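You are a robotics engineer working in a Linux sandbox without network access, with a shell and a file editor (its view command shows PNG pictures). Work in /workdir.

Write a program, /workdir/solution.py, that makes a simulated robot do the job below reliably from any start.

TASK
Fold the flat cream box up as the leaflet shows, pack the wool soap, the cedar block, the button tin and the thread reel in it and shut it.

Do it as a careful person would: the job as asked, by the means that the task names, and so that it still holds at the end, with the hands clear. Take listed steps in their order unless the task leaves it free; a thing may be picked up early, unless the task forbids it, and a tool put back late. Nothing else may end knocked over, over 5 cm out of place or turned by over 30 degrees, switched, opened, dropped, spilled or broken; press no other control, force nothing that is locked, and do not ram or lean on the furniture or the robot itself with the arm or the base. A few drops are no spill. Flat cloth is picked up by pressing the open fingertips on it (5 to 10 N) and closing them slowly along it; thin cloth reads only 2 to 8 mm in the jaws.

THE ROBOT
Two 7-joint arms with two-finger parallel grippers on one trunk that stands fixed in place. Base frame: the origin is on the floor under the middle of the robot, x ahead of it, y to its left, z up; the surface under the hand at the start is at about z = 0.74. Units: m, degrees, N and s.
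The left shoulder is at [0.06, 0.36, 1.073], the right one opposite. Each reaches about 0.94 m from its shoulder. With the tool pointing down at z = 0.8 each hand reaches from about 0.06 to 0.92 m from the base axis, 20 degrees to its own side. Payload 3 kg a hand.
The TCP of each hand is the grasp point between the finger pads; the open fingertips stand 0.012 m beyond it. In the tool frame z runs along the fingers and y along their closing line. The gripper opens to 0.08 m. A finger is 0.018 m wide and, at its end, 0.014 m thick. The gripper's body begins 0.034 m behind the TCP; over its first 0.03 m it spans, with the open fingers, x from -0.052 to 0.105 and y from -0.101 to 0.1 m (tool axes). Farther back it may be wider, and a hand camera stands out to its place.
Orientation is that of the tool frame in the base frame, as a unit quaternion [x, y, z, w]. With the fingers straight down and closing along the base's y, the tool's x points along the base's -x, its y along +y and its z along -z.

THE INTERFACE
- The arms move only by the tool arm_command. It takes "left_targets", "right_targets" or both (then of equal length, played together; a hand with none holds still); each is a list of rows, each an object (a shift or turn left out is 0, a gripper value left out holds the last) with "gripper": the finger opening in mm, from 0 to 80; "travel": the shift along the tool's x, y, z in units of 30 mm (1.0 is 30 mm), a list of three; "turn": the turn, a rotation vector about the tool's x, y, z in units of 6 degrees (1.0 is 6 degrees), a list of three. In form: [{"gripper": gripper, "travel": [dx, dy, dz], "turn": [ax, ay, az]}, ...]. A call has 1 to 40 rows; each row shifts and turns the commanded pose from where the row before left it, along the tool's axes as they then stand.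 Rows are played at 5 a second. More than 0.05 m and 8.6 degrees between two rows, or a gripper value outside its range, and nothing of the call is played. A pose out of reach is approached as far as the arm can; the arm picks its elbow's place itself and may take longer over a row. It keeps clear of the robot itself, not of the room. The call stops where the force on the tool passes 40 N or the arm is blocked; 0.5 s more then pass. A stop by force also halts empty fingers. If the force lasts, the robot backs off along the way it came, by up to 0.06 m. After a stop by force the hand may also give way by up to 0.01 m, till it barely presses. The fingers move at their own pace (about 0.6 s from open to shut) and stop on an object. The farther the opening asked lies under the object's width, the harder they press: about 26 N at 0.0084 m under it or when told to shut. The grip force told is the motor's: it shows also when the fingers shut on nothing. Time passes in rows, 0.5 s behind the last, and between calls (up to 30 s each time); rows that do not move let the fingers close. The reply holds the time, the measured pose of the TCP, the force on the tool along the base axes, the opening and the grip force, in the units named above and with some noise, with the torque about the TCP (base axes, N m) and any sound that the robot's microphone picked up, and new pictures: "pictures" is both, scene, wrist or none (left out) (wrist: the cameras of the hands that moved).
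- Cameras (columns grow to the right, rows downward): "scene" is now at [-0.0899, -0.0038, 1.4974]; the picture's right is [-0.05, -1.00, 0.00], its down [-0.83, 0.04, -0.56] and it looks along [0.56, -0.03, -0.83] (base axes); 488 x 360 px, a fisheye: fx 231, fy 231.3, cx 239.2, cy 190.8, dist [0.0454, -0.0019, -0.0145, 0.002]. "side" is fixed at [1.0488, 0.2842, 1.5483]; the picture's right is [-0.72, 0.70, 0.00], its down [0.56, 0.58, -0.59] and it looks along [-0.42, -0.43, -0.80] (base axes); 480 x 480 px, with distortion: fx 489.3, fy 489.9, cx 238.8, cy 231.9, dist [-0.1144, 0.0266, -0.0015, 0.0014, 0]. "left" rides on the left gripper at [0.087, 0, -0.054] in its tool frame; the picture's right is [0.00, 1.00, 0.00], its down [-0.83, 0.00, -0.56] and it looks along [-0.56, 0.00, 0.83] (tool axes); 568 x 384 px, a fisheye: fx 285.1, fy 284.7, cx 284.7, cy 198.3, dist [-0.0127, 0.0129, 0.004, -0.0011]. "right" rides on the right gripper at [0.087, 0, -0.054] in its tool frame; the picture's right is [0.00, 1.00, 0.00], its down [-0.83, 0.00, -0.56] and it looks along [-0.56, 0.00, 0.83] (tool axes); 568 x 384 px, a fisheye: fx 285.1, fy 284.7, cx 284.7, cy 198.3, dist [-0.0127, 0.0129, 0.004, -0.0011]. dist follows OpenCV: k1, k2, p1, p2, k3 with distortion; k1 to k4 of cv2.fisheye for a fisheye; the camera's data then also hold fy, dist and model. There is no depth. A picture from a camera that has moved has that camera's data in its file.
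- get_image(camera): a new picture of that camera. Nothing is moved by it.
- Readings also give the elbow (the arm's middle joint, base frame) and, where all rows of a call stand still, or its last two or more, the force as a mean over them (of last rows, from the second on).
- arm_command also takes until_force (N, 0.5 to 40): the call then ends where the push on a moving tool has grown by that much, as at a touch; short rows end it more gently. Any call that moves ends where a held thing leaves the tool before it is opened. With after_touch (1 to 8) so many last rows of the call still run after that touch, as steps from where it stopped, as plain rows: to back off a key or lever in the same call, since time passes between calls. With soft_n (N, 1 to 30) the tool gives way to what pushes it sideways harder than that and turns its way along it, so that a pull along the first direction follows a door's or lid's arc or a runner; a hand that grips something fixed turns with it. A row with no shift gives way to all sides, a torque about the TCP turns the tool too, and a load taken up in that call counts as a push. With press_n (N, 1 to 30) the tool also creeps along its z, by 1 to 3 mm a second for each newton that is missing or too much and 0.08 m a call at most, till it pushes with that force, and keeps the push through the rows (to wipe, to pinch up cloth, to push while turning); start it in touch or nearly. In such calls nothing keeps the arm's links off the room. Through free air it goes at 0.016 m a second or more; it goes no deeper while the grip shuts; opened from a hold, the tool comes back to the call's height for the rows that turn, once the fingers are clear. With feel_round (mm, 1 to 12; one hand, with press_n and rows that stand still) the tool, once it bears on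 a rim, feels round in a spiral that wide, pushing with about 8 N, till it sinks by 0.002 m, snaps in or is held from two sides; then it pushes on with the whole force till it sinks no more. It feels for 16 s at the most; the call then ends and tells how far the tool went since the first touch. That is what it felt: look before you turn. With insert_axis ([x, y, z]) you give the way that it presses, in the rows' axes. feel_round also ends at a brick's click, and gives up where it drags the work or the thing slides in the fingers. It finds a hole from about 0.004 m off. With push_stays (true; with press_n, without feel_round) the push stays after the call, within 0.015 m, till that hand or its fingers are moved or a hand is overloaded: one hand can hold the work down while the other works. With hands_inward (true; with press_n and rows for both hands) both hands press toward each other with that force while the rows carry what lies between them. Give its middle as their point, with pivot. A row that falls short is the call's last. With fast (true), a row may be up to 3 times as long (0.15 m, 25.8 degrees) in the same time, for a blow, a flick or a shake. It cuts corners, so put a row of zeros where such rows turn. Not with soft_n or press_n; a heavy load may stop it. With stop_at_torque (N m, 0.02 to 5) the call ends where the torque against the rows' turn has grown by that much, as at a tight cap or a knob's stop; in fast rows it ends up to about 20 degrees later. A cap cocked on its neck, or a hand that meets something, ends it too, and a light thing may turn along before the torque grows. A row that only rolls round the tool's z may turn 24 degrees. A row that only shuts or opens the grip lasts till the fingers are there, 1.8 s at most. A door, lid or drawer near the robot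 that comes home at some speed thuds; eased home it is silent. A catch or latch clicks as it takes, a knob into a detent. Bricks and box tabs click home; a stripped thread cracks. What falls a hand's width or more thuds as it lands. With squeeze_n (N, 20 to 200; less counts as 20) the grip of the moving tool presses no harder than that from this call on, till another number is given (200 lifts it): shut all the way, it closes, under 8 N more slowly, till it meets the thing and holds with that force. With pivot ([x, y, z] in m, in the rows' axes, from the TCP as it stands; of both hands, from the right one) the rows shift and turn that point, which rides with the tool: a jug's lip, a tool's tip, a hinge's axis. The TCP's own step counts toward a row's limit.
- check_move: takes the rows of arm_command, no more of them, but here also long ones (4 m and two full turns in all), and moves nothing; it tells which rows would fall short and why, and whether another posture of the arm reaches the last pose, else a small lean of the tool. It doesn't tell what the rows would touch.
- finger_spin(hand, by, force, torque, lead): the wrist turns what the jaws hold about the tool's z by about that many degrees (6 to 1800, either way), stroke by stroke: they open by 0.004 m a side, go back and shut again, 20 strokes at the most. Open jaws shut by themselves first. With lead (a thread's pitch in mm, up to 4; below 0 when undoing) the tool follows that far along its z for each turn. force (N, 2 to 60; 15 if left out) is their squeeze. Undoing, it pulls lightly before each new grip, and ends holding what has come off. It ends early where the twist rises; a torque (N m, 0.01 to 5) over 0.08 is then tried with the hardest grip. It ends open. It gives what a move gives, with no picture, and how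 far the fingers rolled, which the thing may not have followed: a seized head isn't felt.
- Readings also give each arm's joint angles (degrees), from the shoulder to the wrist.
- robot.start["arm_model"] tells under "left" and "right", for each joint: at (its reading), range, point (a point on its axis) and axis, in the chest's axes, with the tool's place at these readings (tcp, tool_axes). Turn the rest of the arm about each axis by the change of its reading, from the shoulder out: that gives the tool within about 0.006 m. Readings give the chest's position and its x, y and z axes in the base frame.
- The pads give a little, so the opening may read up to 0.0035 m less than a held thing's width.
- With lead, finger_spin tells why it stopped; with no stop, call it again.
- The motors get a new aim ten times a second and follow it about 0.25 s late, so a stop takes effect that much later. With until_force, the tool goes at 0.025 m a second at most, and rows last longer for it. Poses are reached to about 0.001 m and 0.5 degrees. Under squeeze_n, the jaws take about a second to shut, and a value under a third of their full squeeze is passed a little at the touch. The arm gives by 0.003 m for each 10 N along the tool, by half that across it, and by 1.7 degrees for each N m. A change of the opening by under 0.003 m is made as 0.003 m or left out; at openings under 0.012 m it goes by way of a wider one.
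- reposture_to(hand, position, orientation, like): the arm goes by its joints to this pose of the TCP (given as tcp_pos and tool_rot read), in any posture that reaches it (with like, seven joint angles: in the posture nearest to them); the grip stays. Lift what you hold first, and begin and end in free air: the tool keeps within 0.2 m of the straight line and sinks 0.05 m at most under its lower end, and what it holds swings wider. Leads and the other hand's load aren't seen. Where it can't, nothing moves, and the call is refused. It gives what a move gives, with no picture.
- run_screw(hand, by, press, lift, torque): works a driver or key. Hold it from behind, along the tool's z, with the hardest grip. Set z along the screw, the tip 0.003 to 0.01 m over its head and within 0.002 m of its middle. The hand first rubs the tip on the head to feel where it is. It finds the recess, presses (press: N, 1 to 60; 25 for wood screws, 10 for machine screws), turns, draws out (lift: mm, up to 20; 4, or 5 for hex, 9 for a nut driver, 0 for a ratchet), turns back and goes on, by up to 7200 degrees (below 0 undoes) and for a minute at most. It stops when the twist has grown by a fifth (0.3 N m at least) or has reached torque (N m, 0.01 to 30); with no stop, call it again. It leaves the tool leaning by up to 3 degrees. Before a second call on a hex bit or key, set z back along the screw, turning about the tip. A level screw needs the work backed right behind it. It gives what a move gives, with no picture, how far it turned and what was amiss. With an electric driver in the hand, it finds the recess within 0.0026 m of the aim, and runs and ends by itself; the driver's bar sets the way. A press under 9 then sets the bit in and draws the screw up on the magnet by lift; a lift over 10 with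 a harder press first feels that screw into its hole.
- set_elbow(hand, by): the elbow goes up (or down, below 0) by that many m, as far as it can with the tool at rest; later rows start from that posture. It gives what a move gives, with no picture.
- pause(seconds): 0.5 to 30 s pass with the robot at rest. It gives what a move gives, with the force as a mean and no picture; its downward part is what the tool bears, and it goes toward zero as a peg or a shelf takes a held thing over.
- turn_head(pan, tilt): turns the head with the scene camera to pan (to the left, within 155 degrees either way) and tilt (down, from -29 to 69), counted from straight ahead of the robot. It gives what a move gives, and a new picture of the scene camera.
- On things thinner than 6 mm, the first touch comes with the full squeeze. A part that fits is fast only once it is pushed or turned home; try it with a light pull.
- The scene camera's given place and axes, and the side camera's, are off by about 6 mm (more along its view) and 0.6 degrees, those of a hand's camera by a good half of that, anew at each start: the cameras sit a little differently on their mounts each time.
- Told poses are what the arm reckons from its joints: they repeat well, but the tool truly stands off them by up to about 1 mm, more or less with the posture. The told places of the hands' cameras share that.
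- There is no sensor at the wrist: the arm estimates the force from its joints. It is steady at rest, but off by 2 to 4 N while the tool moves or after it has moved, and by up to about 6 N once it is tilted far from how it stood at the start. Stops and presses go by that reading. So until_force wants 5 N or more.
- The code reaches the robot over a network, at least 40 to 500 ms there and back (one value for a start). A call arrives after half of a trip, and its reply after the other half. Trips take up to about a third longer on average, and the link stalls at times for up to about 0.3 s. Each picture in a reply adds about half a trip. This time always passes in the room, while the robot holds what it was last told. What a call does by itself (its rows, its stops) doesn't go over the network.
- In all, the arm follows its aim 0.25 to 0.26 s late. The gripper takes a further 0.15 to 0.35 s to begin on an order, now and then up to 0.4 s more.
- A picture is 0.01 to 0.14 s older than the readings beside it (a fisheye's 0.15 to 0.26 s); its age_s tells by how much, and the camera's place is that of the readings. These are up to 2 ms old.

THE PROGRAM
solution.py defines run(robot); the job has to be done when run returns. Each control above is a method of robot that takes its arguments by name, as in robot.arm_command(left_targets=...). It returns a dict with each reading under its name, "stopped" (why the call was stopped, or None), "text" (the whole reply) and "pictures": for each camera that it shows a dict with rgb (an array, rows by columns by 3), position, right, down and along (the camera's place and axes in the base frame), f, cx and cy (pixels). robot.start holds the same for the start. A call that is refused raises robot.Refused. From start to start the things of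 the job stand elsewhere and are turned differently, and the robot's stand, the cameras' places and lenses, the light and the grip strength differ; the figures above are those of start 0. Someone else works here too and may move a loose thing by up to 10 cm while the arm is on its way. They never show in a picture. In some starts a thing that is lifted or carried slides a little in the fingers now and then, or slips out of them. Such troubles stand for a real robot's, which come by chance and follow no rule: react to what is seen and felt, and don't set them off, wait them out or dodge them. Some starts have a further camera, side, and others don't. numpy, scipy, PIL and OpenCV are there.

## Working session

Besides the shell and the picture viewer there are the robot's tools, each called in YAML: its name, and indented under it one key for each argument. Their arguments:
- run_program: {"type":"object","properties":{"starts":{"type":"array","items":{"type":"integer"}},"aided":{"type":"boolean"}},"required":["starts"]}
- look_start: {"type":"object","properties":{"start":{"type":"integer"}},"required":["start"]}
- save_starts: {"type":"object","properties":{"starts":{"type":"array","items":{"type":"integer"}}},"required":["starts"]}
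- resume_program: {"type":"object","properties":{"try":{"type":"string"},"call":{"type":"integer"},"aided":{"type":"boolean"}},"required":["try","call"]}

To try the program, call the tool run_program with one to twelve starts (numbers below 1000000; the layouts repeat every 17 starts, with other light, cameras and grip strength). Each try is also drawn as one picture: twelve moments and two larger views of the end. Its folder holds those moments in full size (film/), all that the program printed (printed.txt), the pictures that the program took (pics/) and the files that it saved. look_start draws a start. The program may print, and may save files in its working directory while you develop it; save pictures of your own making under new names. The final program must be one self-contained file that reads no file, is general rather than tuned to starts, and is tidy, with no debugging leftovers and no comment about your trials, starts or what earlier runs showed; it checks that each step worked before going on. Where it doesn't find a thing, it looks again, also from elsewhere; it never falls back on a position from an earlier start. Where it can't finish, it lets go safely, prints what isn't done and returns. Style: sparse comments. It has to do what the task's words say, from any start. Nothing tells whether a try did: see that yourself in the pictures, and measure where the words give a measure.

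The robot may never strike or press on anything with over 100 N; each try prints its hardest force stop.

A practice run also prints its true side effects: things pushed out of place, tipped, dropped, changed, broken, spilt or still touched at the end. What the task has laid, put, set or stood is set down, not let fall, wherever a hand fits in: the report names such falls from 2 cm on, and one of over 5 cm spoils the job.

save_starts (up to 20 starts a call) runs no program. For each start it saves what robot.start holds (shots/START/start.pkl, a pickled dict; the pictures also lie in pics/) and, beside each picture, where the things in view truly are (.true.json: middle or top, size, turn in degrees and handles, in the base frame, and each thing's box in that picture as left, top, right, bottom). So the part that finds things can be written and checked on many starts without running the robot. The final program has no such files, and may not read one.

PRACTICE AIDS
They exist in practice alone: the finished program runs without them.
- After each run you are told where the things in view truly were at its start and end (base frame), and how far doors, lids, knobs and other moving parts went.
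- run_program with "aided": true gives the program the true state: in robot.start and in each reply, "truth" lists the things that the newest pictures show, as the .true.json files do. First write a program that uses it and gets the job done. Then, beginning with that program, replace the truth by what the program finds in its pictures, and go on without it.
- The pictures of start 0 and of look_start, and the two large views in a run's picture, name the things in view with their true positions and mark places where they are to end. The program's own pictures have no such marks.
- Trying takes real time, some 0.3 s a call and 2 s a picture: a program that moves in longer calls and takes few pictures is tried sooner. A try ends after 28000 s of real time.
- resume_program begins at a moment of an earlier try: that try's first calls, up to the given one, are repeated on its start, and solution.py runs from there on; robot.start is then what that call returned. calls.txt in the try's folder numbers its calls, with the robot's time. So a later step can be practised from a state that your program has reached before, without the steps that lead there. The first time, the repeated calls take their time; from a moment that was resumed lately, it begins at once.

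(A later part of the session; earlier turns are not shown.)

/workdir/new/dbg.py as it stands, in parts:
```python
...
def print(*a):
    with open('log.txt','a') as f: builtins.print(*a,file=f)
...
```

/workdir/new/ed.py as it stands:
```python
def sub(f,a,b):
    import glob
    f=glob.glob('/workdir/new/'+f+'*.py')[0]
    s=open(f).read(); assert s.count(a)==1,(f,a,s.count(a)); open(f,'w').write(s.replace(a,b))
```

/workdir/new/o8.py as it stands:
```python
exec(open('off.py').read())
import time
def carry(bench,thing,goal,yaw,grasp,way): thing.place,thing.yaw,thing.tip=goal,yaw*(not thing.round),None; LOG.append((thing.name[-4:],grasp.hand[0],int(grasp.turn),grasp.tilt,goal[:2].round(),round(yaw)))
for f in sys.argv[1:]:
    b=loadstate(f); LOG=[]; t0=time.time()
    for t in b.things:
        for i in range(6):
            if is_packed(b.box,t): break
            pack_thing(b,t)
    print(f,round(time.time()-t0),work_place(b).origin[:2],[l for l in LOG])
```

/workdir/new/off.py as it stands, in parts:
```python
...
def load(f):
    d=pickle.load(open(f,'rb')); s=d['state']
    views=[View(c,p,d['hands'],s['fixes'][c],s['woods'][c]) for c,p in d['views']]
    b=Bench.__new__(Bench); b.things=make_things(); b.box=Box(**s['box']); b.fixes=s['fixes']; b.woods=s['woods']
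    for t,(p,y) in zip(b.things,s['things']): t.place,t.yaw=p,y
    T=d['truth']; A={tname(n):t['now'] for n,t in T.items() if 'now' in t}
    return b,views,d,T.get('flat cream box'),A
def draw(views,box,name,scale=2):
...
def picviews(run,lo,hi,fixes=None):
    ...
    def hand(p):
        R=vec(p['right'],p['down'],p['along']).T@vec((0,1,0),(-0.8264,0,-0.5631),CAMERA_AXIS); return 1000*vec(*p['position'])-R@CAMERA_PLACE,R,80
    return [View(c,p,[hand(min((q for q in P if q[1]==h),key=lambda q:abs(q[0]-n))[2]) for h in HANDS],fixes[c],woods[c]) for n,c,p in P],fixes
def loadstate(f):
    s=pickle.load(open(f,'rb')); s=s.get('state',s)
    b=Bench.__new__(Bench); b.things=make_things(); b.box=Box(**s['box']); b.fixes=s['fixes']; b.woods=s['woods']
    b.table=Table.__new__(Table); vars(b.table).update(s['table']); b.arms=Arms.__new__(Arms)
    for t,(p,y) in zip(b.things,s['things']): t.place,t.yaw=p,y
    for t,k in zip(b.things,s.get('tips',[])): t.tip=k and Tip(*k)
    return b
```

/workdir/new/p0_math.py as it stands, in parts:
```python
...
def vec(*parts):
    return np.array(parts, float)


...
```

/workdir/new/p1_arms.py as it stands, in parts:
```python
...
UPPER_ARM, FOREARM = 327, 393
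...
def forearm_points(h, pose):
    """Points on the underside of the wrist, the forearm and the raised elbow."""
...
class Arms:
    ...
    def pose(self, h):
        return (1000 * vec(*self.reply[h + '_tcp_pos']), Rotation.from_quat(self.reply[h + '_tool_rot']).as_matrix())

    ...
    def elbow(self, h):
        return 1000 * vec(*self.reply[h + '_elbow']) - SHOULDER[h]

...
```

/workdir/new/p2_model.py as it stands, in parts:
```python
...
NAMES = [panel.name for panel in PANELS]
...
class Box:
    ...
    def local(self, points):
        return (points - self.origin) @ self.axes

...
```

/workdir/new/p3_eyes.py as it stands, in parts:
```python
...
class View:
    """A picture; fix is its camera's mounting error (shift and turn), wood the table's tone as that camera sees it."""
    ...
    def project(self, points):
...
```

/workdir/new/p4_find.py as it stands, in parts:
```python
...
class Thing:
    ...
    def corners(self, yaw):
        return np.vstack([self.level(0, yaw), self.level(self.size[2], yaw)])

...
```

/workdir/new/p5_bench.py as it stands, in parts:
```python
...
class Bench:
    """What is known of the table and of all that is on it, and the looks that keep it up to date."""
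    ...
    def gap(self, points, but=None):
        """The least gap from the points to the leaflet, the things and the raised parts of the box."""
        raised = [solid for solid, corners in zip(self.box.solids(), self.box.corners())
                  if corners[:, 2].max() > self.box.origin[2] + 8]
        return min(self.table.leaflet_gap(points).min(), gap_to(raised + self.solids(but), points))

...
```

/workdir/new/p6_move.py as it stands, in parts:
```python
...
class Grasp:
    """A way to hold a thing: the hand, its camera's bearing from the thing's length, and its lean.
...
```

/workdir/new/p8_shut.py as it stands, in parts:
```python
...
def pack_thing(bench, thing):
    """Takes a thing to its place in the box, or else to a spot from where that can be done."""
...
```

```bash
cd /workdir/new && grep -n -A40 "## fold_flap" ../runs/120_start83/log.txt | cut -c1-200; grep -A12 "## fold_flap" ../runs/120_start66/log.txt | cut -c1-200; awk '$1>=420' ../runs/120_start83/trace.txt | head -30
```

```text
40:## fold_flap call 388 t 691.0
41-  look 393 ag=0.76 at [583.6 169.5 739.8] 177.7 err [-0.4 -0.5] -0.3
42-  look 422 ag=0.75 at [583.8 169.2 739.8] 177.7 err [-0.2 -0.8] -0.3 back=37(35) flap=45(44)
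43-## raise_back_wall call 422 t 756.4
44-   STOP 433 stopped in row 4 (right hand): the held thing left the tool; the commanded pose is now the measured one
45-wool soap: stopped in row 4 (right hand): the held thing left the tool; the commanded pose is now the measured one
46-  look 445 ag=0.19 at [581.5 172.5 739.8] 179.6 err [  5.5 -13.5] -2.4
47-  look 445 ag=0.41 at [575.9 176.7 739.8] 181.5 err [-0.1 -9.3] -0.5
48-  look 445 ag=0.34 at [576.  163.2 739.8] 181.2 err [  0.  -22.8] -0.8
49-  look 445 ag=0.31 at [576.3 154.7 739.8] 181.3 err [  0.3 -31.3] -0.7
50-  look 445 ag=0.17 at [588.  193.  739.8] 179.4 err [12.  7.] -2.6
51-packing the wool soap: the box is not to be seen
52-  look 474 ag=0.32 at [576.2 170.4 739.8] 180.2 err [  0.2 -15.6] -1.8 back=30
53-  look 474 ag=0.33 at [576.4 177.4 739.8] 180.0 err [ 0.4 -8.6] -2.0 back=39
54-  look 474 ag=0.33 at [576.  162.9 739.8] 181.5 err [  0.  -23.1] -0.5 back=33
55-  look 474 ag=0.32 at [576.2 154.8 739.8] 181.5 err [  0.2 -31.2] -0.5 back=47
56-  look 474 ag=0.23 at [564.1 193.3 739.8] 183.1 err [-11.9   7.3] 1.1 back=54
57-<run_path>.Failed: the box is not to be seen ['drive', 'pack', 'look', 'find_box']
## fold_flap call 379 t 695.6
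  look 384 ag=0.81 at [592.4 169.3 740.2] 177.4 err [-0.6 -0.7] 0.4
  look 411 ag=0.71 at [591.9 168.5 740.2] 177.2 err [-1.1 -1.5] 0.2 back=37(35) flap=48(45)
## raise_back_wall call 411 t 759.3
  carry 428 wool soap right turn 0 tilt -29 lift 52 2 [850. -42.] -> [756.  92.] off [ 1. -1.] err (array([-1.,  0.]), 0, 0)
  look 437 ag=0.20 at [593.6 170.4 740.2] 177.2 err [ 10.6 -16.6] -4.8 back=42
  look 437 ag=0.25 at [590.9 180.  740.2] 177.6 err [ 7.9 -7. ] -4.4 back=30
  look 437 ag=0.29 at [583.6 162.4 740.2] 180.3 err [  0.6 -24.6] -1.7 back=33
  look 437 ag=0.26 at [585.1 131.8 740.2] 182.4 err [  2.1 -55.2] 0.4 back=51
  look 437 ag=0.30 at [582.3 195.  740.2] 184.6 err [-0.7  8. ] 2.6 back=39
  look 451 ag=0.74 at [582.6 185.7 740.2] 182.6 err [-0.4 -1.3] 0.6 back=33(32)
  carry 466 wool soap left turn 0 tilt 0 lift 49 3 [757.  91.] -> [546.2 193.1] off [ 2. -1.] err (array([1.2, 0.1]), -1, 0)
  look 473 ag=0.75 at [582.9 185.9 740.2] 182.6 err [-0.1 -1.1] 0.6 back=33(32)
420 756 reposture_to left [0.21, 0.382, 1.3618] [-30.9, 15.4, 45.3, 127.7, -16.6, 42.5, -66.5]
423 761 fly<carry L[-6.5 -140.3 290.1] lag[-0.6 0.3 0.2] F[1 2 -0] g80 R[-62 159.6 170.9] lag[-0.4 -0.5 -0.4] F[1 -1 -1] g80 o0.4 l353 e-268
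424 762 fly<carry L[-8.6 -181 348 ] lag[0.3 0.3 -0.2] F[1 0 0] g80 R[-123 179.8 170.3] lag[-0.3 0.4 0.1] F[2 0 -0] g80 o0.2 l347 e-283
425 765 fly<carry L[-8.5 -181.3 347.8] lag[0.4 0 -0.4] F[1 0 1] g80 R[-183 197.6 169.3] lag[0.2 -0.4 0.2] F[2 0 -0] g80 o0.1 l347 e-308
426 766 fly<carry L[-8.8 -181.5 348.1] lag[0.1 -0.2 -0.1] F[1 0 1] g80 R[-241.7 215.7 168 ] lag[1.1 -0.4 0 ] F[2 1 0] g80 o0.1 l347 e-344
427 769 fly<carry L[-9 -181.4 348 ] lag[-0.1 -0.1 -0.2] F[1 0 1] g80 R[-242.8 216.9 79 ] lag[0 0.7 -0.3] F[1 0 -1] g80 o0.3 l348 e-333
428 770 set_elbow right [0.3638, -0.3001, 1.1769] [6.3, 57.5, 18.2, 79.5, -23.9, 17.4, -176.0]
430 772 carry<carry R[-261.6 210.6 48.9] lag[-0.1 0.4 0.2] F[2 0 0] g58 o0.1 l348 e-280
431 775 carry<carry R[-281.1 201.2 9.7] lag[-0.1 0.7 0.4] F[2 0 1] g58 o0.1 l348 e-269
432 777 carry<carry R[-280.9 201.2 9.3] lag[0.1 0.6 0 ] F[2 0 1] g35 o0.1 l348 e-269
433 778 carry<carry R[-281.4 201.4 46.9] lag[0 0 0] F[1 -1 -1] g26 o0.0 l348 e-269
434 TOUCH stopped in row 7 (right hand): the force on the tool changed by as much as was asked; the commanded pose now lies on the row's line, as far 
434 780 carry<carry R[-281.7 201.6 22.8] lag[0 0 0] F[1 1 0] g0 o0.0 l348 e-267
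435 782 carry<carry R[-281.3 201.4 22.6] lag[0.4 -0.2 -0.2] F[1 1 0] g44 o0.0 l348 e-267
436 784 carry<carry R[-245.8 219.6 91.9] lag[1 0.7 -0.8] F[0 0 -1] g44 o0.2 l348 e-288
437 785 carry<carry R[-246.4 218.7 92.2] lag[0.4 -0.2 -0.5] F[0 0 -1] g80 o0.2 l348 e-288
438 786 fly<look L[-9 -181.1 348.5] lag[-0.1 0.1 0 ] F[0 1 -0] g80 R[-246.3 218.7 167.7] lag[0.5 -0.2 -0.3] F[2 0 -2] g80 o0.2 l348 e-298
439 788 fly<look L[-1.7 -79.5 204.6] lag[-0.2 0.8 -0.6] F[2 2 0] g80 R[-164.7 193.4 170.1] lag[0.8 -0.4 -0.6] F[2 -2 0] g80 o0.6 l372 e-247
440 790 fly<look L[-0.3 -60 176.5] lag[-0.3 0 0 ] F[1 1 -0] g80 R[-98.8 172.5 171.1] lag[0.7 -0.5 -1.7] F[0 0 0] g80 o0.5 l377 e-229
441 791 fly<look L[-0.4 -59.9 176.5] lag[-0.4 0.1 0 ] F[0 1 -0] g80 R[-32.7 150.5 173.8] lag[0.4 -0.7 -1.4] F[-1 1 -1] g80 o0.5 l377 e-224
442 793 fly<look L[-0.2 -59.9 176.6] lag[-0.2 0.1 0.1] F[0 1 1] g80 R[0.3 139.3 175 ] lag[0.3 -0.7 -1.5] F[-1 0 0] g80 o0.5 l377 e-222
443 795 reposture_to right [0.26, -0.2699, 1.3151] [15.5, 28.5, 23.9, 103.7, -14.8, 50.8, -41.2]
446 798 fly<overview L[-3.2 -61 305 ] lag[-0.1 -0.2 -0.9] F[0 0 -0] g80 R[-11 269 256.5] lag[-0.1 0 -0.1] F[1 0 -1] g80 o0.3 l341 e-319
447 800 fly<overview L[-3.8 -60.9 337.6] lag[0 0.1 -0.6] F[1 1 0] g80 R[-20.2 365.4 317.6] lag[-0.9 -0.8 -0.2] F[1 0 1] g80 o0.1 l336 e-336
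448 803 fly<overview L[-3.7 -61 337.7] lag[0.1 0 -0.5] F[0 2 0] g80 R[-22.3 398.2 337.9] lag[-0.1 -0.4 -0.3] F[1 0 -1] g80 o0.2 l336 e-340
449 805 reposture_to left [0.1329, 0.339, 1.3908] [-9.5, -1.3, 23.1, 117.1, 0.4, 64.1, -76.6]
454 809 fly<overview L[58.2 -119 308.4] lag[-0.4 -0.4 0.2] F[1 1 -1] g80 R[35.1 461.6 308.6] lag[-0.2 0.6 0.4] F[2 0 1] g80 o0.3 l336 e-341
455 810 fly<overview L[58.5 -118.7 308.8] lag[-0.1 -0.1 0.6] F[1 1 -0] g80 R[35.2 461.5 308.4] lag[-0.2 0.5 0.2] F[1 0 1] g80 o0.2 l336 e-341
456 812 reposture_to left [0.0789, 0.372, 1.3989] [21.8, -11.9, -12.8, 133.2, -3.3, 58.5, -78.9]
461 818 fly<overview L[-65.2 -27.5 301.2] lag[0 -0.1 0.9] F[1 0 1] g80 R[-80.8 360.2 301.3] lag[-0.1 -0.2 1.1] F[2 0 1] g80 o0.2 l312 e-338
```

```bash
cd /workdir/new && python3 - <<'E'
from off import *
from PIL import Image
ims=[]
for n in (422,445,474):
    b,views,d,t,A=load(f'/workdir/runs/120_start83/look_{n}.pkl')
    print(n,b.box.origin,b.box.yaw,t,{k:(round(v),A.get(k)) for k,v in b.box.angles.items()})
    draw(views,b.box,'/tmp/b.png',2); ims.append(np.array(Image.open('/tmp/b.png'))[:560])
Image.fromarray(np.vstack(ims)).save('/tmp/a.png')
E
```

```text
422 [583.6 169.5 739.8] 177.6602362619032 {'name': 'flat cream box', 'centre': [0.584, 0.17, 0.741], 'size': [0.163, 0.133, 0.003], 'yaw': 178.0, 'tilt': 0, 'foot_top_z': [0.74, 0.743]} {'front wall': (89, 89.3), 'rim': (82, 80.4), 'inner wall': (97, 98.4), 'back wall': (0, 35.1), 'lid': (0, 1.9), 'flap': (50, 44.1), 'right tab': (0, None), 'right side': (91, None), 'right back ear': (89, None), 'right front ear': (90, 89.5), 'right wing': (93, 94.2), 'left tab': (0, None), 'left side': (87, None), 'left back ear': (89, None), 'left front ear': (90, 89.5), 'left wing': (97, 96.5)}
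445 [583.8 169.2 739.8] 177.70811836148795 {'name': 'flat cream box', 'centre': [0.576, 0.186, 0.741], 'size': [0.163, 0.133, 0.003], 'yaw': -178.0, 'tilt': 0, 'foot_top_z': [0.74, 0.743]} {'front wall': (89, 89.3), 'rim': (82, 80.4), 'inner wall': (97, 98.4), 'back wall': (37, None), 'lid': (0, 1.3), 'flap': (45, 44.3), 'right tab': (0, None), 'right side': (91, None), 'right back ear': (89, None), 'right front ear': (90, 89.5), 'right wing': (93, 94.2), 'left tab': (0, None), 'left side': (87, 88.3), 'left back ear': (89, None), 'left front ear': (90, 89.5), 'left wing': (97, 96.5)}
474 [583.8 169.2 739.8] 177.70811836148795 {'name': 'flat cream box', 'centre': [0.576, 0.186, 0.741], 'size': [0.163, 0.133, 0.003], 'yaw': -178.0, 'tilt': 0, 'foot_top_z': [0.74, 0.743]} {'front wall': (89, 89.3), 'rim': (82, 80.4), 'inner wall': (97, 98.4), 'back wall': (37, None), 'lid': (0, 1.3), 'flap': (45, 44.3), 'right tab': (0, None), 'right side': (91, None), 'right back ear': (89, None), 'right front ear': (90, 89.5), 'right wing': (93, 94.2), 'left tab': (0, None), 'left side': (87, 88.3), 'left back ear': (89, None), 'left front ear': (90, 89.5), 'left wing': (97, 96.5)}
```

View /tmp/a.png

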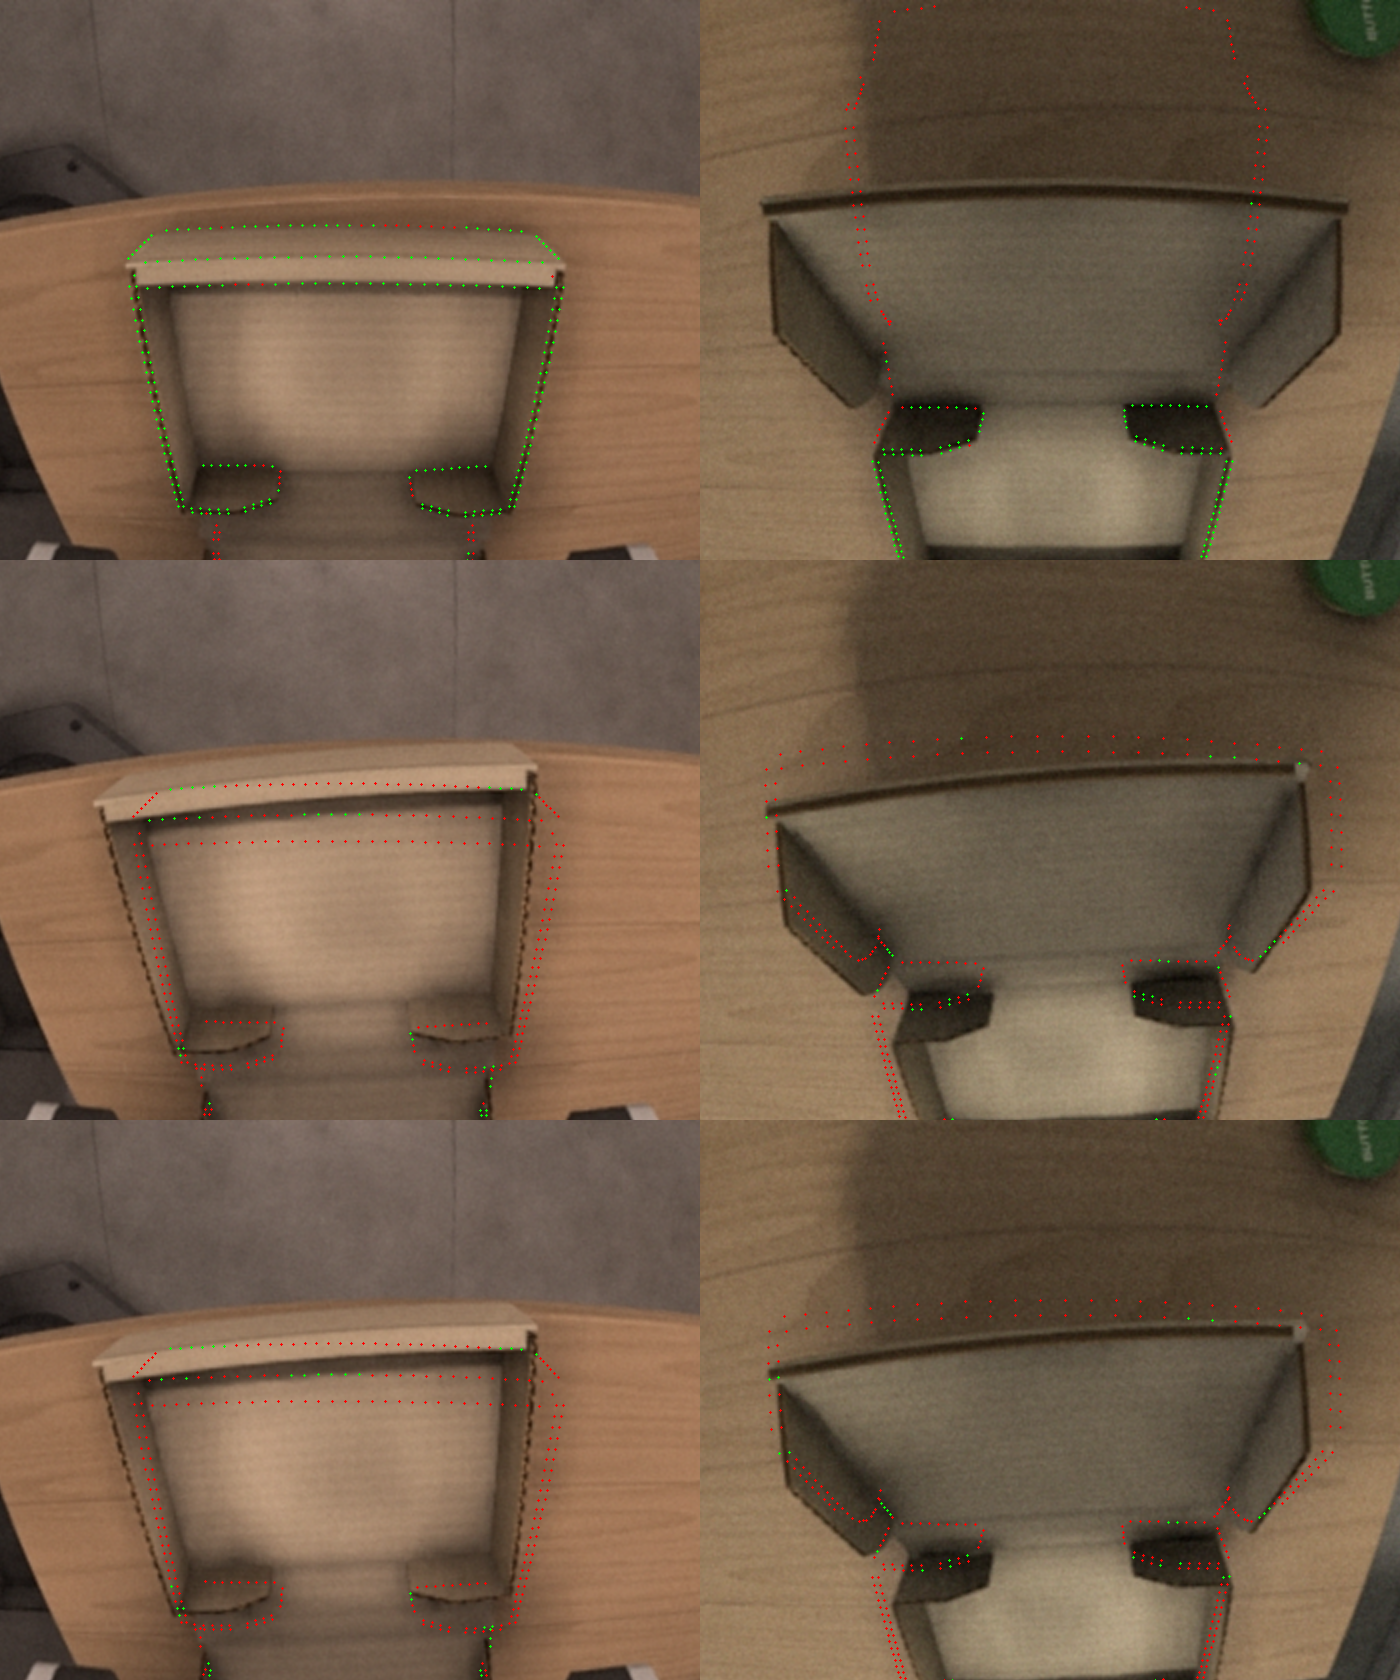

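```bash
cd /workdir/new && cat > extra.py <<'E'
def probe(bench):
    PICS[0]=['scene']+(['side'] if 1 else [])
    try: bench.robot.get_image(camera='side')
    except Exception: PICS[0]=['scene']
    bench.robot.turn_head(pan=-3,tilt=40)
    Bench.inspect=lambda s,t:None
    pack_thing(bench,bench.things[0])
STAGES=[probe]
E
./bld 120_start83 422 probe probe
```

```text
(no output)
```

resume_program:
  try: "120_start83"
  call: 422
  aided: true

```text
start 83: the program ran to its end; ended at 793 s after 41 calls; force stops 0; side effects: none; picture: runs/121_start83/film.png
truly, at the start (base frame, m): flat cream box middle [0.684, 0.075, 0.741], turned 160.0 degrees; wool soap middle [0.853, -0.043, 0.749], turned 25.0 degrees; flat cream box inside top [0.683, 0.074, 0.743], turned 160.0 degrees; cedar block middle [0.878, 0.155, 0.749], turned -126.0 degrees; button tin middle [0.482, 0.121, 0.749], turned -70.0 degrees; thread reel middle [0.478, -0.025, 0.75], turned 47.0 degrees; flat cream box right front ear middle [0.619, 0.192, 0.741], turned to -0.0 degrees (shut 90.0, open 0.0); flat cream box inner wall middle [0.729, 0.199, 0.741], turned to 0.0 degrees (shut 90.0, open 0.0); flat cream box wall top middle [0.721, 0.178, 0.741], turned to -0.0 degrees (shut 90.0, open 0.0); flat cream box front wall middle [0.713, 0.157, 0.741], turned to -0.0 degrees (shut 90.0, open 0.0); flat cream box right side middle [0.589, 0.11, 0.741], turned to 0.0 degrees (shut 90.0, open 0.0); box leaflet middle [0.641, -0.35, 0.873], turned 168.0 degrees; flat cream box lid flap middle [0.601, -0.154, 0.741], turned to 0.0 degrees (shut 90.0, open 0.0); flat cream box right lid wing middle [0.54, -0.053, 0.741], turned to 0.0 degrees (shut 90.0, open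 0.0); flat cream box lid middle [0.627, -0.082, 0.741], turned to -0.0 degrees (shut 90.0, open 0.0); flat cream box right back ear middle [0.56, 0.029, 0.741], turned to 0.0 degrees (shut 90.0, open 0.0)
truly, at the end (base frame, m): flat cream box middle [0.576, 0.186, 0.741], turned -178.0 degrees; wool soap middle [0.852, -0.043, 0.749], turned 24.0 degrees; flat cream box inside top [0.576, 0.184, 0.743], turned -178.0 degrees; cedar block middle [0.878, 0.155, 0.749], turned -126.0 degrees; button tin middle [0.453, -0.087, 0.749], turned -78.0 degrees; thread reel middle [0.76, -0.085, 0.75], turned 47.0 degrees; flat cream box left lid wing middle [0.657, 0.044, 0.81], turned to 96.5 degrees (shut 90.0, open 0.0); flat cream box lid flap middle [0.583, -0.019, 0.846], turned to 44.2 degrees (shut 90.0, open 0.0); flat cream box lid middle [0.581, 0.035, 0.797], turned to 1.4 degrees (shut 90.0, open 0.0); flat cream box left back ear middle [0.638, 0.124, 0.761], turned to 87.9 degrees (shut 90.0, open 0.0); folded orange t-shirt middle [1.064, -0.192, 0.77], turned -179.0 degrees; folded white t-shirt middle [1.058, -0.198, 0.75], turned 179.0 degrees; flat cream box back wall middle [0.579, 0.103, 0.752], turned to 32.3 degrees (shut 90.0, open 0.0); flat cream box left side middle [0.658, 0.189, 0.761], turned to 88.3 degrees (shut 90.0, open 0.0); flat cream box right lid wing middle [0.505, 0.038, 0.81], turned to 94.2 degrees (shut 90.0, open 0.0); box leaflet middle [0.641, -0.35, 0.873], turned 168.0 degrees
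truly, parts that move: flat cream box right front ear turns from 90 (shut) to 0 (open) degrees: -0 at the start, -56.6 to 158.2 on the way, 89.5 at the end; flat cream box inner wall turns from 90 (shut) to 0 (open) degrees: 0 at the start, 0 to 108.7 on the way, 98.4 at the end; flat cream box wall top turns from 90 (shut) to 0 (open) degrees: -0 at the start, -0 to 98.6 on the way, 80.4 at the end; flat cream box front wall turns from 90 (shut) to 0 (open) degrees: -0 at the start, -0 to 90.7 on the way, 89.3 at the end; flat cream box right side turns from 90 (shut) to 0 (open) degrees: 0 at the start, 0 to 153.7 on the way, 91.3 at the end; flat cream box lid flap turns from 90 (shut) to 0 (open) degrees: 0 at the start, 0 to 95.6 on the way, 44.2 at the end; flat cream box right lid wing turns from 90 (shut) to 0 (open) degrees: 0 at the start, 0 to 157.9 on the way, 94.2 at the end; flat cream box lid turns from 90 (shut) to 0 (open) degrees: -0 at the start, -0 to 13.1 on the way, 1.4 at the end
```

```bash
cd /workdir/new && cp extra.plain extra.py; d=$(ls -d ../runs/121*); cut -c1-230 $d/trace.txt | sed 's/lag\[[^]]*\]//g'; ls $d/pics
```

```text
426 763 fly<carry L[-5.6 -141.3 290 ]  F[1 0 0] g80 R[-62.1 160.4 171.3]  F[2 0 -0] g80 o0.4 l352 e-268 | [-0.2 -0.8] 0 
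429 766 fly<carry L[-9.4 -181.6 347.9]  F[0 1 -0] g80 R[-123.3 178.3 169.7]  F[2 1 -1] g80 o0.4 l347 e-283 | [-0.2 -0.8] 0 
432 768 fly<carry L[-9.2 -181.5 347.9]  F[0 1 -0] g80 R[-183.7 198.5 168.8]  F[1 0 -1] g80 o0.4 l347 e-309 | [-0.2 -0.8] 0 
435 770 fly<carry L[-9.1 -181.6 348 ]  F[0 1 0] g80 R[-242.9 215.5 168 ]  F[2 0 0] g80 o0.3 l347 e-345 | [-0.2 -0.8] 0 
438 773 fly<carry L[-9.1 -181.7 348 ]  F[1 1 0] g80 R[-243.5 215.4 78.9]  F[2 1 -0] g80 o0.4 l347 e-333 | [-0.2 -0.8] 0 
441 775 set_elbow right [0.3641, -0.2991, 1.1761] [6.6, 57.5, 18.0, 79.3, -22.7, 17.2, -176.9]
443 777 carry<carry R[-260.9 210.5 48.5]  F[1 1 0] g58 o0.4 l347 e-279 | [-0.2 -0.8] 0 
446 780 carry<carry R[-280.3 200.7 8.6]  F[0 1 0] g58 o0.4 l347 e-268 | [8.5 -16.5] 4 back=32
449 782 carry<carry R[-280.5 200.8 9.1]  F[0 1 0] g35 o0.4 l347 e-268 | [8.5 -16.5] 4 back=32
452 785 carry<carry R[-280.9 200.9 47.4]  F[1 0 -2] g0 o0.0 l347 e-273 | [8.5 -16.5] 4 back=32
455 787 carry<carry R[-281 201 47.1]  F[1 1 -1] g44 o0.2 l347 e-273 | [8.5 -16.5] 4 back=32
458 790 carry<carry R[-246.2 218.4 117.6]  F[1 0 -1] g44 o0.2 l347 e-295 | [8.5 -16.5] 4 back=32
461 792 carry<carry R[-246.2 218.3 117.2]  F[1 0 -1] g80 o0.2 l347 e-294 | [8.5 -16.5] 4 back=32
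475_right.json
475_right.png
477_side.json
477_side.png
478_scene.json
478_scene.png
480_scene.json
480_scene.png
481_side.json
481_side.png
483_scene.json
483_scene.png
484_side.json
484_side.png
486_scene.json
486_scene.png
487_side.json
487_side.png
489_scene.json
489_scene.png
490_side.json
490_side.png
492_scene.json
492_scene.png
493_side.json
493_side.png
495_right.json
495_right.png
497_scene.json
497_scene.png
498_side.json
498_side.png
500_scene.json
500_scene.png
501_side.json
501_side.png
503_scene.json
503_scene.png
504_side.json
504_side.png
506_scene.json
506_scene.png
507_side.json
507_side.png
509_scene.json
509_scene.png
510_side.json
510_side.png
512_scene.json
512_scene.png
513_side.json
513_side.png
515_scene.json
515_scene.png
516_side.json
516_side.png
```

```bash
cd /workdir/new && python3 - <<'E'
from off import *
from PIL import Image
import json
b=loadstate('/workdir/runs/120_start83/state_422.pkl'); t=b.things[0]
g=Grasp(t,'right',0,-29,22); pose=g.pose(t.place,t.yaw); P=np.array(forearm_points('right',pose))
print(b.box.local(P)); print(b.box.local(b.box.corners()[NAMES.index('flap')])); print([round(b.gap(p[None],t)) for p in P])
d='/workdir/runs/121_start83/pics/'
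c=json.load(open(d+'501_side.json')); im=cv2.resize(np.array(Image.open(d+'501_side.png').convert('RGB')),None,fx=2,fy=2,interpolation=cv2.INTER_CUBIC)
A=vec(c['right'],c['down'],c['along']); q=cv2.projectPoints((P-1000*vec(*c['position']))@A.T,np.zeros(3),np.zeros(3),vec((c['f'],0,c['cx']),(0,c['fy'],c['cy']),(0,0,1)),vec(*c['dist']))[0][:,0]
for p in q: cv2.circle(im,(int(2*p[0]),int(2*p[1])),2,(255,0,0),-1)
c=json.load(open(d+'500_scene.json')); c['rgb']=np.array(Image.open(d+'500_scene.png').convert('RGB')); v=View('scene',c,[],b.fixes['scene'],0)
im2=cv2.resize(c['rgb'],None,fx=4,fy=4,interpolation=cv2.INTER_CUBIC)
for p in v.project(P): cv2.circle(im2,(int(4*p[0]),int(4*p[1])),2,(255,0,0),-1)
Image.fromarray(np.clip(np.hstack([im[100:900,100:900],im2[400:1200,700:1500]])*1.4,0,255).astype(np.uint8)).save('/tmp/a.png')
E
```

```text
[[-220.2  329.9  140.9]
 [-182.6  340.    79. ]
 [-147.2  355.7   99. ]
 [-107.4  373.3  121.6]
 [ -67.5  390.9  144.1]
 [ -23.2  410.5  169.1]
 [-202.   288.7  140.9]
 [-164.4  298.9   79. ]
 [-129.   314.5   99. ]
 [ -89.2  332.1  121.6]
 [ -49.3  349.7  144.1]
 [  -5.   369.3  169.1]
 [-185.8  252.1  140.9]
 [-148.3  262.3   79. ]
 [-112.8  277.9   99. ]
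 [ -73.   295.5  121.6]
 [ -33.2  313.2  144.1]
 [  11.1  332.7  169.1]
 [-169.7  215.5  140.9]
 [-132.1  225.7   79. ]
 [ -96.7  241.4   99. ]
 [ -56.8  259.   121.6]
 [ -17.   276.6  144.1]
 [  27.3  296.1  169.1]
 [-151.5  174.4  140.9]
 [-113.9  184.5   79. ]
 [ -78.5  200.2   99. ]
 [ -38.6  217.8  121.6]
 [   1.2  235.4  144.1]
 [  45.5  255.   169.1]
 [ -64.3  168.2  124. ]
 [ -24.5  185.8  146.6]
 [  15.3  203.4  169.1]
 [ 178.5  532.4  269. ]]
[[ 71.7 197.9  98.1]
 [ 60.  202.  128.5]
 [-60.  202.  128.5]
 [-71.7 197.9  98.1]]
[119, 76, 90, 102, 96, 88, 119, 57, 76, 99, 126, 119, 107, 57, 53, 80, 109, 125, 93, 50, 31, 58, 72, 88, 75, 33, 4, 17, 32, 48, 14, 16, 41, 19]
```

View /tmp/a.png

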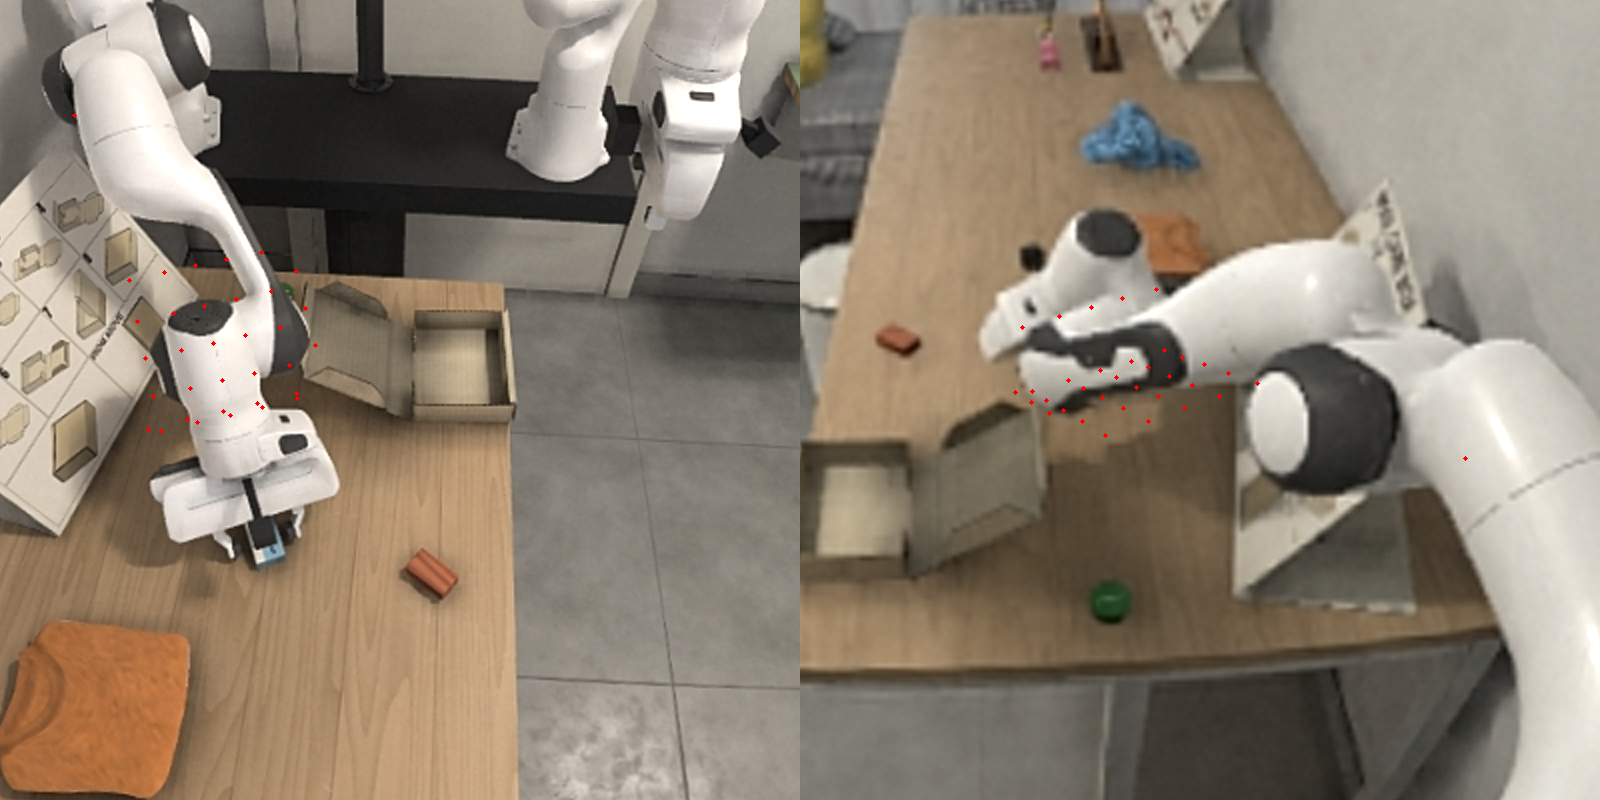

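```bash
cd /workdir/new && python3 - <<'E'
from ed import sub
sub('p1','''def forearm_points(h, pose):
    """Points on the underside of the wrist, the forearm and the raised elbow."""''','''def forearm_balls(h, pose):
    """Centres of balls that line the underside of the wrist, the forearm and the raised elbow."""''')
sub('p1','''    forearm = [wrist + s * (back + 0.25 * Z) for s in (-40, 0, 45, 90, 140)]
    return ([middle + aside * inward - 60 * Z for aside in (-85, -40, 0, 40, 85) for middle in [top] + forearm]
            + [middle + 120 * inward - 35 * Z for middle in forearm[1:4]] + [elbow - 115 * inward - 80 * Z])
''','''    forearm = [wrist + s * (back + 0.25 * Z) for s in range(-25, 130, 25)]
    return ([middle + aside * inward - 40 * Z for aside in range(-65, 66, 26) for middle in [top] + forearm]
            + [middle + 103 * inward - 30 * Z for middle in forearm[:5]] + [elbow - 100 * inward - 67 * Z])
''')
sub('p1','UPPER_ARM, FOREARM = 327, 393','UPPER_ARM, FOREARM, BALL = 327, 393, 20')
sub('p5','''        return self.gap(np.vstack([hand @ pose[1].T + pose[0] for pose in poses] + [forearm_points(h, pose) for pose in poses]), but)
''','''        return min(self.gap(np.vstack([hand @ pose[1].T + pose[0] for pose in poses]), but),
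                   self.gap(np.vstack([forearm_balls(h, pose) for pose in poses]), but) - BALL)
''')
E
L=""; for d in ../runs/120_* ../runs/118_* ../runs/115_start57 ../runs/114_* ../runs/107_*; do n=$(grep -h "## raise_back_wall" $d/log.txt | awk '{print $4}'); [ -n "$n" ] && L="$L $d/state_$n.pkl"; done; echo $L > packstates; sed -i 's/^            pack_thing(b,t)/            try: pack_thing(b,t)\n            except Failed as e: LOG.append(str(e)); break/' o8.py; timeout 550 python3 o8.py $L | sed 's/array//g; s/[.]\([],]\)/\1/g; s/  */ /g'| tr -d "',"
```

```text
../runs/120_start66/state_411.pkl 11 [573. 171.4] [there is no way to move the wool soap (lock l 90 19 ([760 204]) -2) (lock l 180 0 ([628 179]) -3) ( tin l 180 0 ([621 134]) -93) (reel r 270 0 ([752 -60]) 30) (reel l 0 -10 ([558 135]) 87)]
../runs/120_start67/state_424.pkl 5 [570. 118.4] [(soap l 0 0 ([542 126]) 0) (lock l 150 -29 ([744 188]) 182) (lock l 180 0 ([614 129]) -180) ( tin l 90 0 ([609 84]) 0) (reel l 90 0 ([546 82]) 0)]
../runs/120_start70/state_412.pkl 7 [570. 109.1] [(soap r 72 -19 ([788 40]) 334) (soap l 0 -10 ([561 109]) -3) (lock l 0 -29 ([764 152]) 6) (lock l 0 0 ([633 108]) -3) ( tin l 90 0 ([626 64]) -3) (reel l 90 0 ([563 64]) -3)]
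../runs/120_start71/state_384.pkl 4 [570. 15] [(soap l 0 -29 ([740 56]) 351) (soap l 180 0 ([541 22]) 0) (lock r 180 0 ([613 25]) -180) ( tin l 90 0 ([607 -20]) 0) (reel l 90 0 ([544 -22]) 0)]
../runs/120_start83/state_422.pkl 6 [573. 171.5] [there is no way to move the wool soap (lock l 90 19 ([752 208]) -6) (lock l 180 0 ([620 180]) -2) ( tin l 180 0 ([613 135]) -92) (reel r 270 0 ([736 -96]) 0) (reel l 330 -10 ([550 136]) -242)]
../runs/120_start84/state_381.pkl 3 [570. 115.9] [(soap l 0 0 ([540 122]) 0) (lock r 0 0 ([612 125]) 0) ( tin l 60 0 ([607 80]) 30) (reel l 90 0 ([544 78]) 0)]
../runs/118_start58/state_377.pkl 3 [570. 118.4] [there is no way to move the wool soap (lock l 0 10 ([614 130]) -179) ( tin l 90 0 ([610 85]) 1) (reel l 90 0 ([547 82]) 1)]
../runs/118_start59/state_319.pkl 6 [570. 70] [(soap r 180 19 ([736 44]) 2) (soap l 0 0 ([534 74]) 0) (lock r 0 -10 ([736 44]) 8) (lock l 0 0 ([606 77]) 0) ( tin l 90 0 ([602 32]) 0) (reel l 90 0 ([539 30]) 0)]
../runs/118_start66/state_391.pkl 7 [573. 171.8] [there is no way to move the wool soap (lock l 270 -29 ([748 200]) 114) (lock l 0 0 ([618 182]) 179) ( tin l 180 0 ([612 138]) -91) (reel r 270 0 ([760 -60]) 0) (reel l 330 -10 ([549 136]) -241)]
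../runs/118_start67/state_400.pkl 5 [570. 118.9] [(soap l 0 0 ([545 126]) 2) (lock r 150 -19 ([752 116]) 240) (lock l 180 0 ([617 132]) -178) ( tin l 90 0 ([613 87]) 2) (reel l 90 0 ([551 82]) 2)]
../runs/118_start73/state_406.pkl 5 [570. 55] [(soap l 270 -38 ([748 116]) 131) (soap l 0 0 ([546 63]) 178) (lock l 270 -19 ([748 116]) 176) (lock l 0 0 ([618 63]) 178) ( tin l 90 0 ([612 18]) -2) (reel l 90 0 ([549 19]) -2)]
../runs/118_start89/state_411.pkl 4 [612. 26.1] [(soap r 180 -10 ([656 23]) -180) (lock l 345 19 ([784 -40]) 195) (lock r 180 -10 ([584 20]) -180) ( tin r 270 0 ([589 65]) -360) (reel r 210 0 ([652 67]) -300)]
../runs/115_start57/state_390.pkl 4 [570. 55] [(soap l 180 -19 ([551 62]) -182) (lock r 180 -19 ([623 63]) -2) ( tin l 90 0 ([617 18]) -2) (reel l 180 0 ([440 128]) 324) (reel l 150 0 ([554 18]) -62)]
../runs/114_start42/state_269.pkl 6 [570. 81.2] [(soap r 330 -29 ([736 152]) 30) (soap l 0 0 ([537 86]) 1) (lock r 288 -29 ([736 152]) 96) (lock l 0 0 ([609 90]) -179) ( tin l 90 0 ([604 45]) 1) (reel l 90 0 ([541 42]) 1)]
../runs/114_start43/state_293.pkl 3 [570. 15] [(soap r 180 0 ([547 21]) -181) (lock r 0 -19 ([619 23]) 179) ( tin l 90 0 ([613 -22]) -1) (reel l 60 0 ([550 -23]) 29)]
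../runs/114_start44/state_288.pkl 4 [570. 15] [(soap r 180 -19 ([744 -52]) 103) (soap r 180 -10 ([543 21]) -181) (lock r 0 -19 ([615 23]) -1) ( tin l 90 0 ([610 -22]) -1) (reel l 30 0 ([547 -23]) 59)]
../runs/114_start51/state_297.pkl 4 [570. 63] [(soap l 180 19 ([740 104]) 371) (soap l 0 0 ([541 69]) 1) (lock r 180 10 ([613 73]) -359) ( tin l 90 0 ([609 28]) 1) (reel l 180 0 ([546 25]) -89)]
../runs/114_start55/state_320.pkl 4 [608. 17.9] [(soap r 0 10 ([650 14]) 179) (lock l 0 19 ([780 -48]) 191) (lock r 180 -10 ([578 13]) -181) ( tin r 270 0 ([584 58]) -361) (reel r 300 0 ([647 59]) -391)]
../runs/107_start28/state_292.pkl 4 [570. 64.7] [(soap r 0 19 ([788 -32]) 238) (soap r 0 10 ([536 68]) 3) (lock l 0 0 ([608 75]) 3) ( tin l 90 0 ([605 30]) 3) (reel l 90 0 ([542 24]) 3)]
../runs/107_start29/state_275.pkl 4 [570. 11] [(soap r 180 -19 ([740 52]) 171) (soap l 0 0 ([540 17]) -179) (lock r 180 -10 ([612 21]) -359) ( tin l 90 0 ([607 -24]) 1) (reel l 180 0 ([545 -27]) -89)]
../runs/107_start30/state_312.pkl 3 [612. 55] [there is no way to move the wool soap (lock l 288 -38 ([796 64]) 32) (lock l 0 -10 ([666 64]) 0) ( tin l 60 0 ([661 19]) 30) (reel l 90 0 ([598 17]) 0)]
../runs/107_start31/state_317.pkl 3 [570. 15] [(soap r 0 -10 ([545 21]) -1) (lock r 180 0 ([617 23]) -181) ( tin l 90 0 ([611 -22]) -1) (reel l 90 0 ([548 -23]) -1)]
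../runs/107_start33/state_305.pkl 5 [570. 117.4] [(soap l 0 0 ([550 122]) -2) (lock r 165 -19 ([752 100]) 210) (lock l 180 0 ([622 123]) -182) ( tin l 90 0 ([616 78]) -2) (reel l 90 0 ([553 78]) -2)]
```

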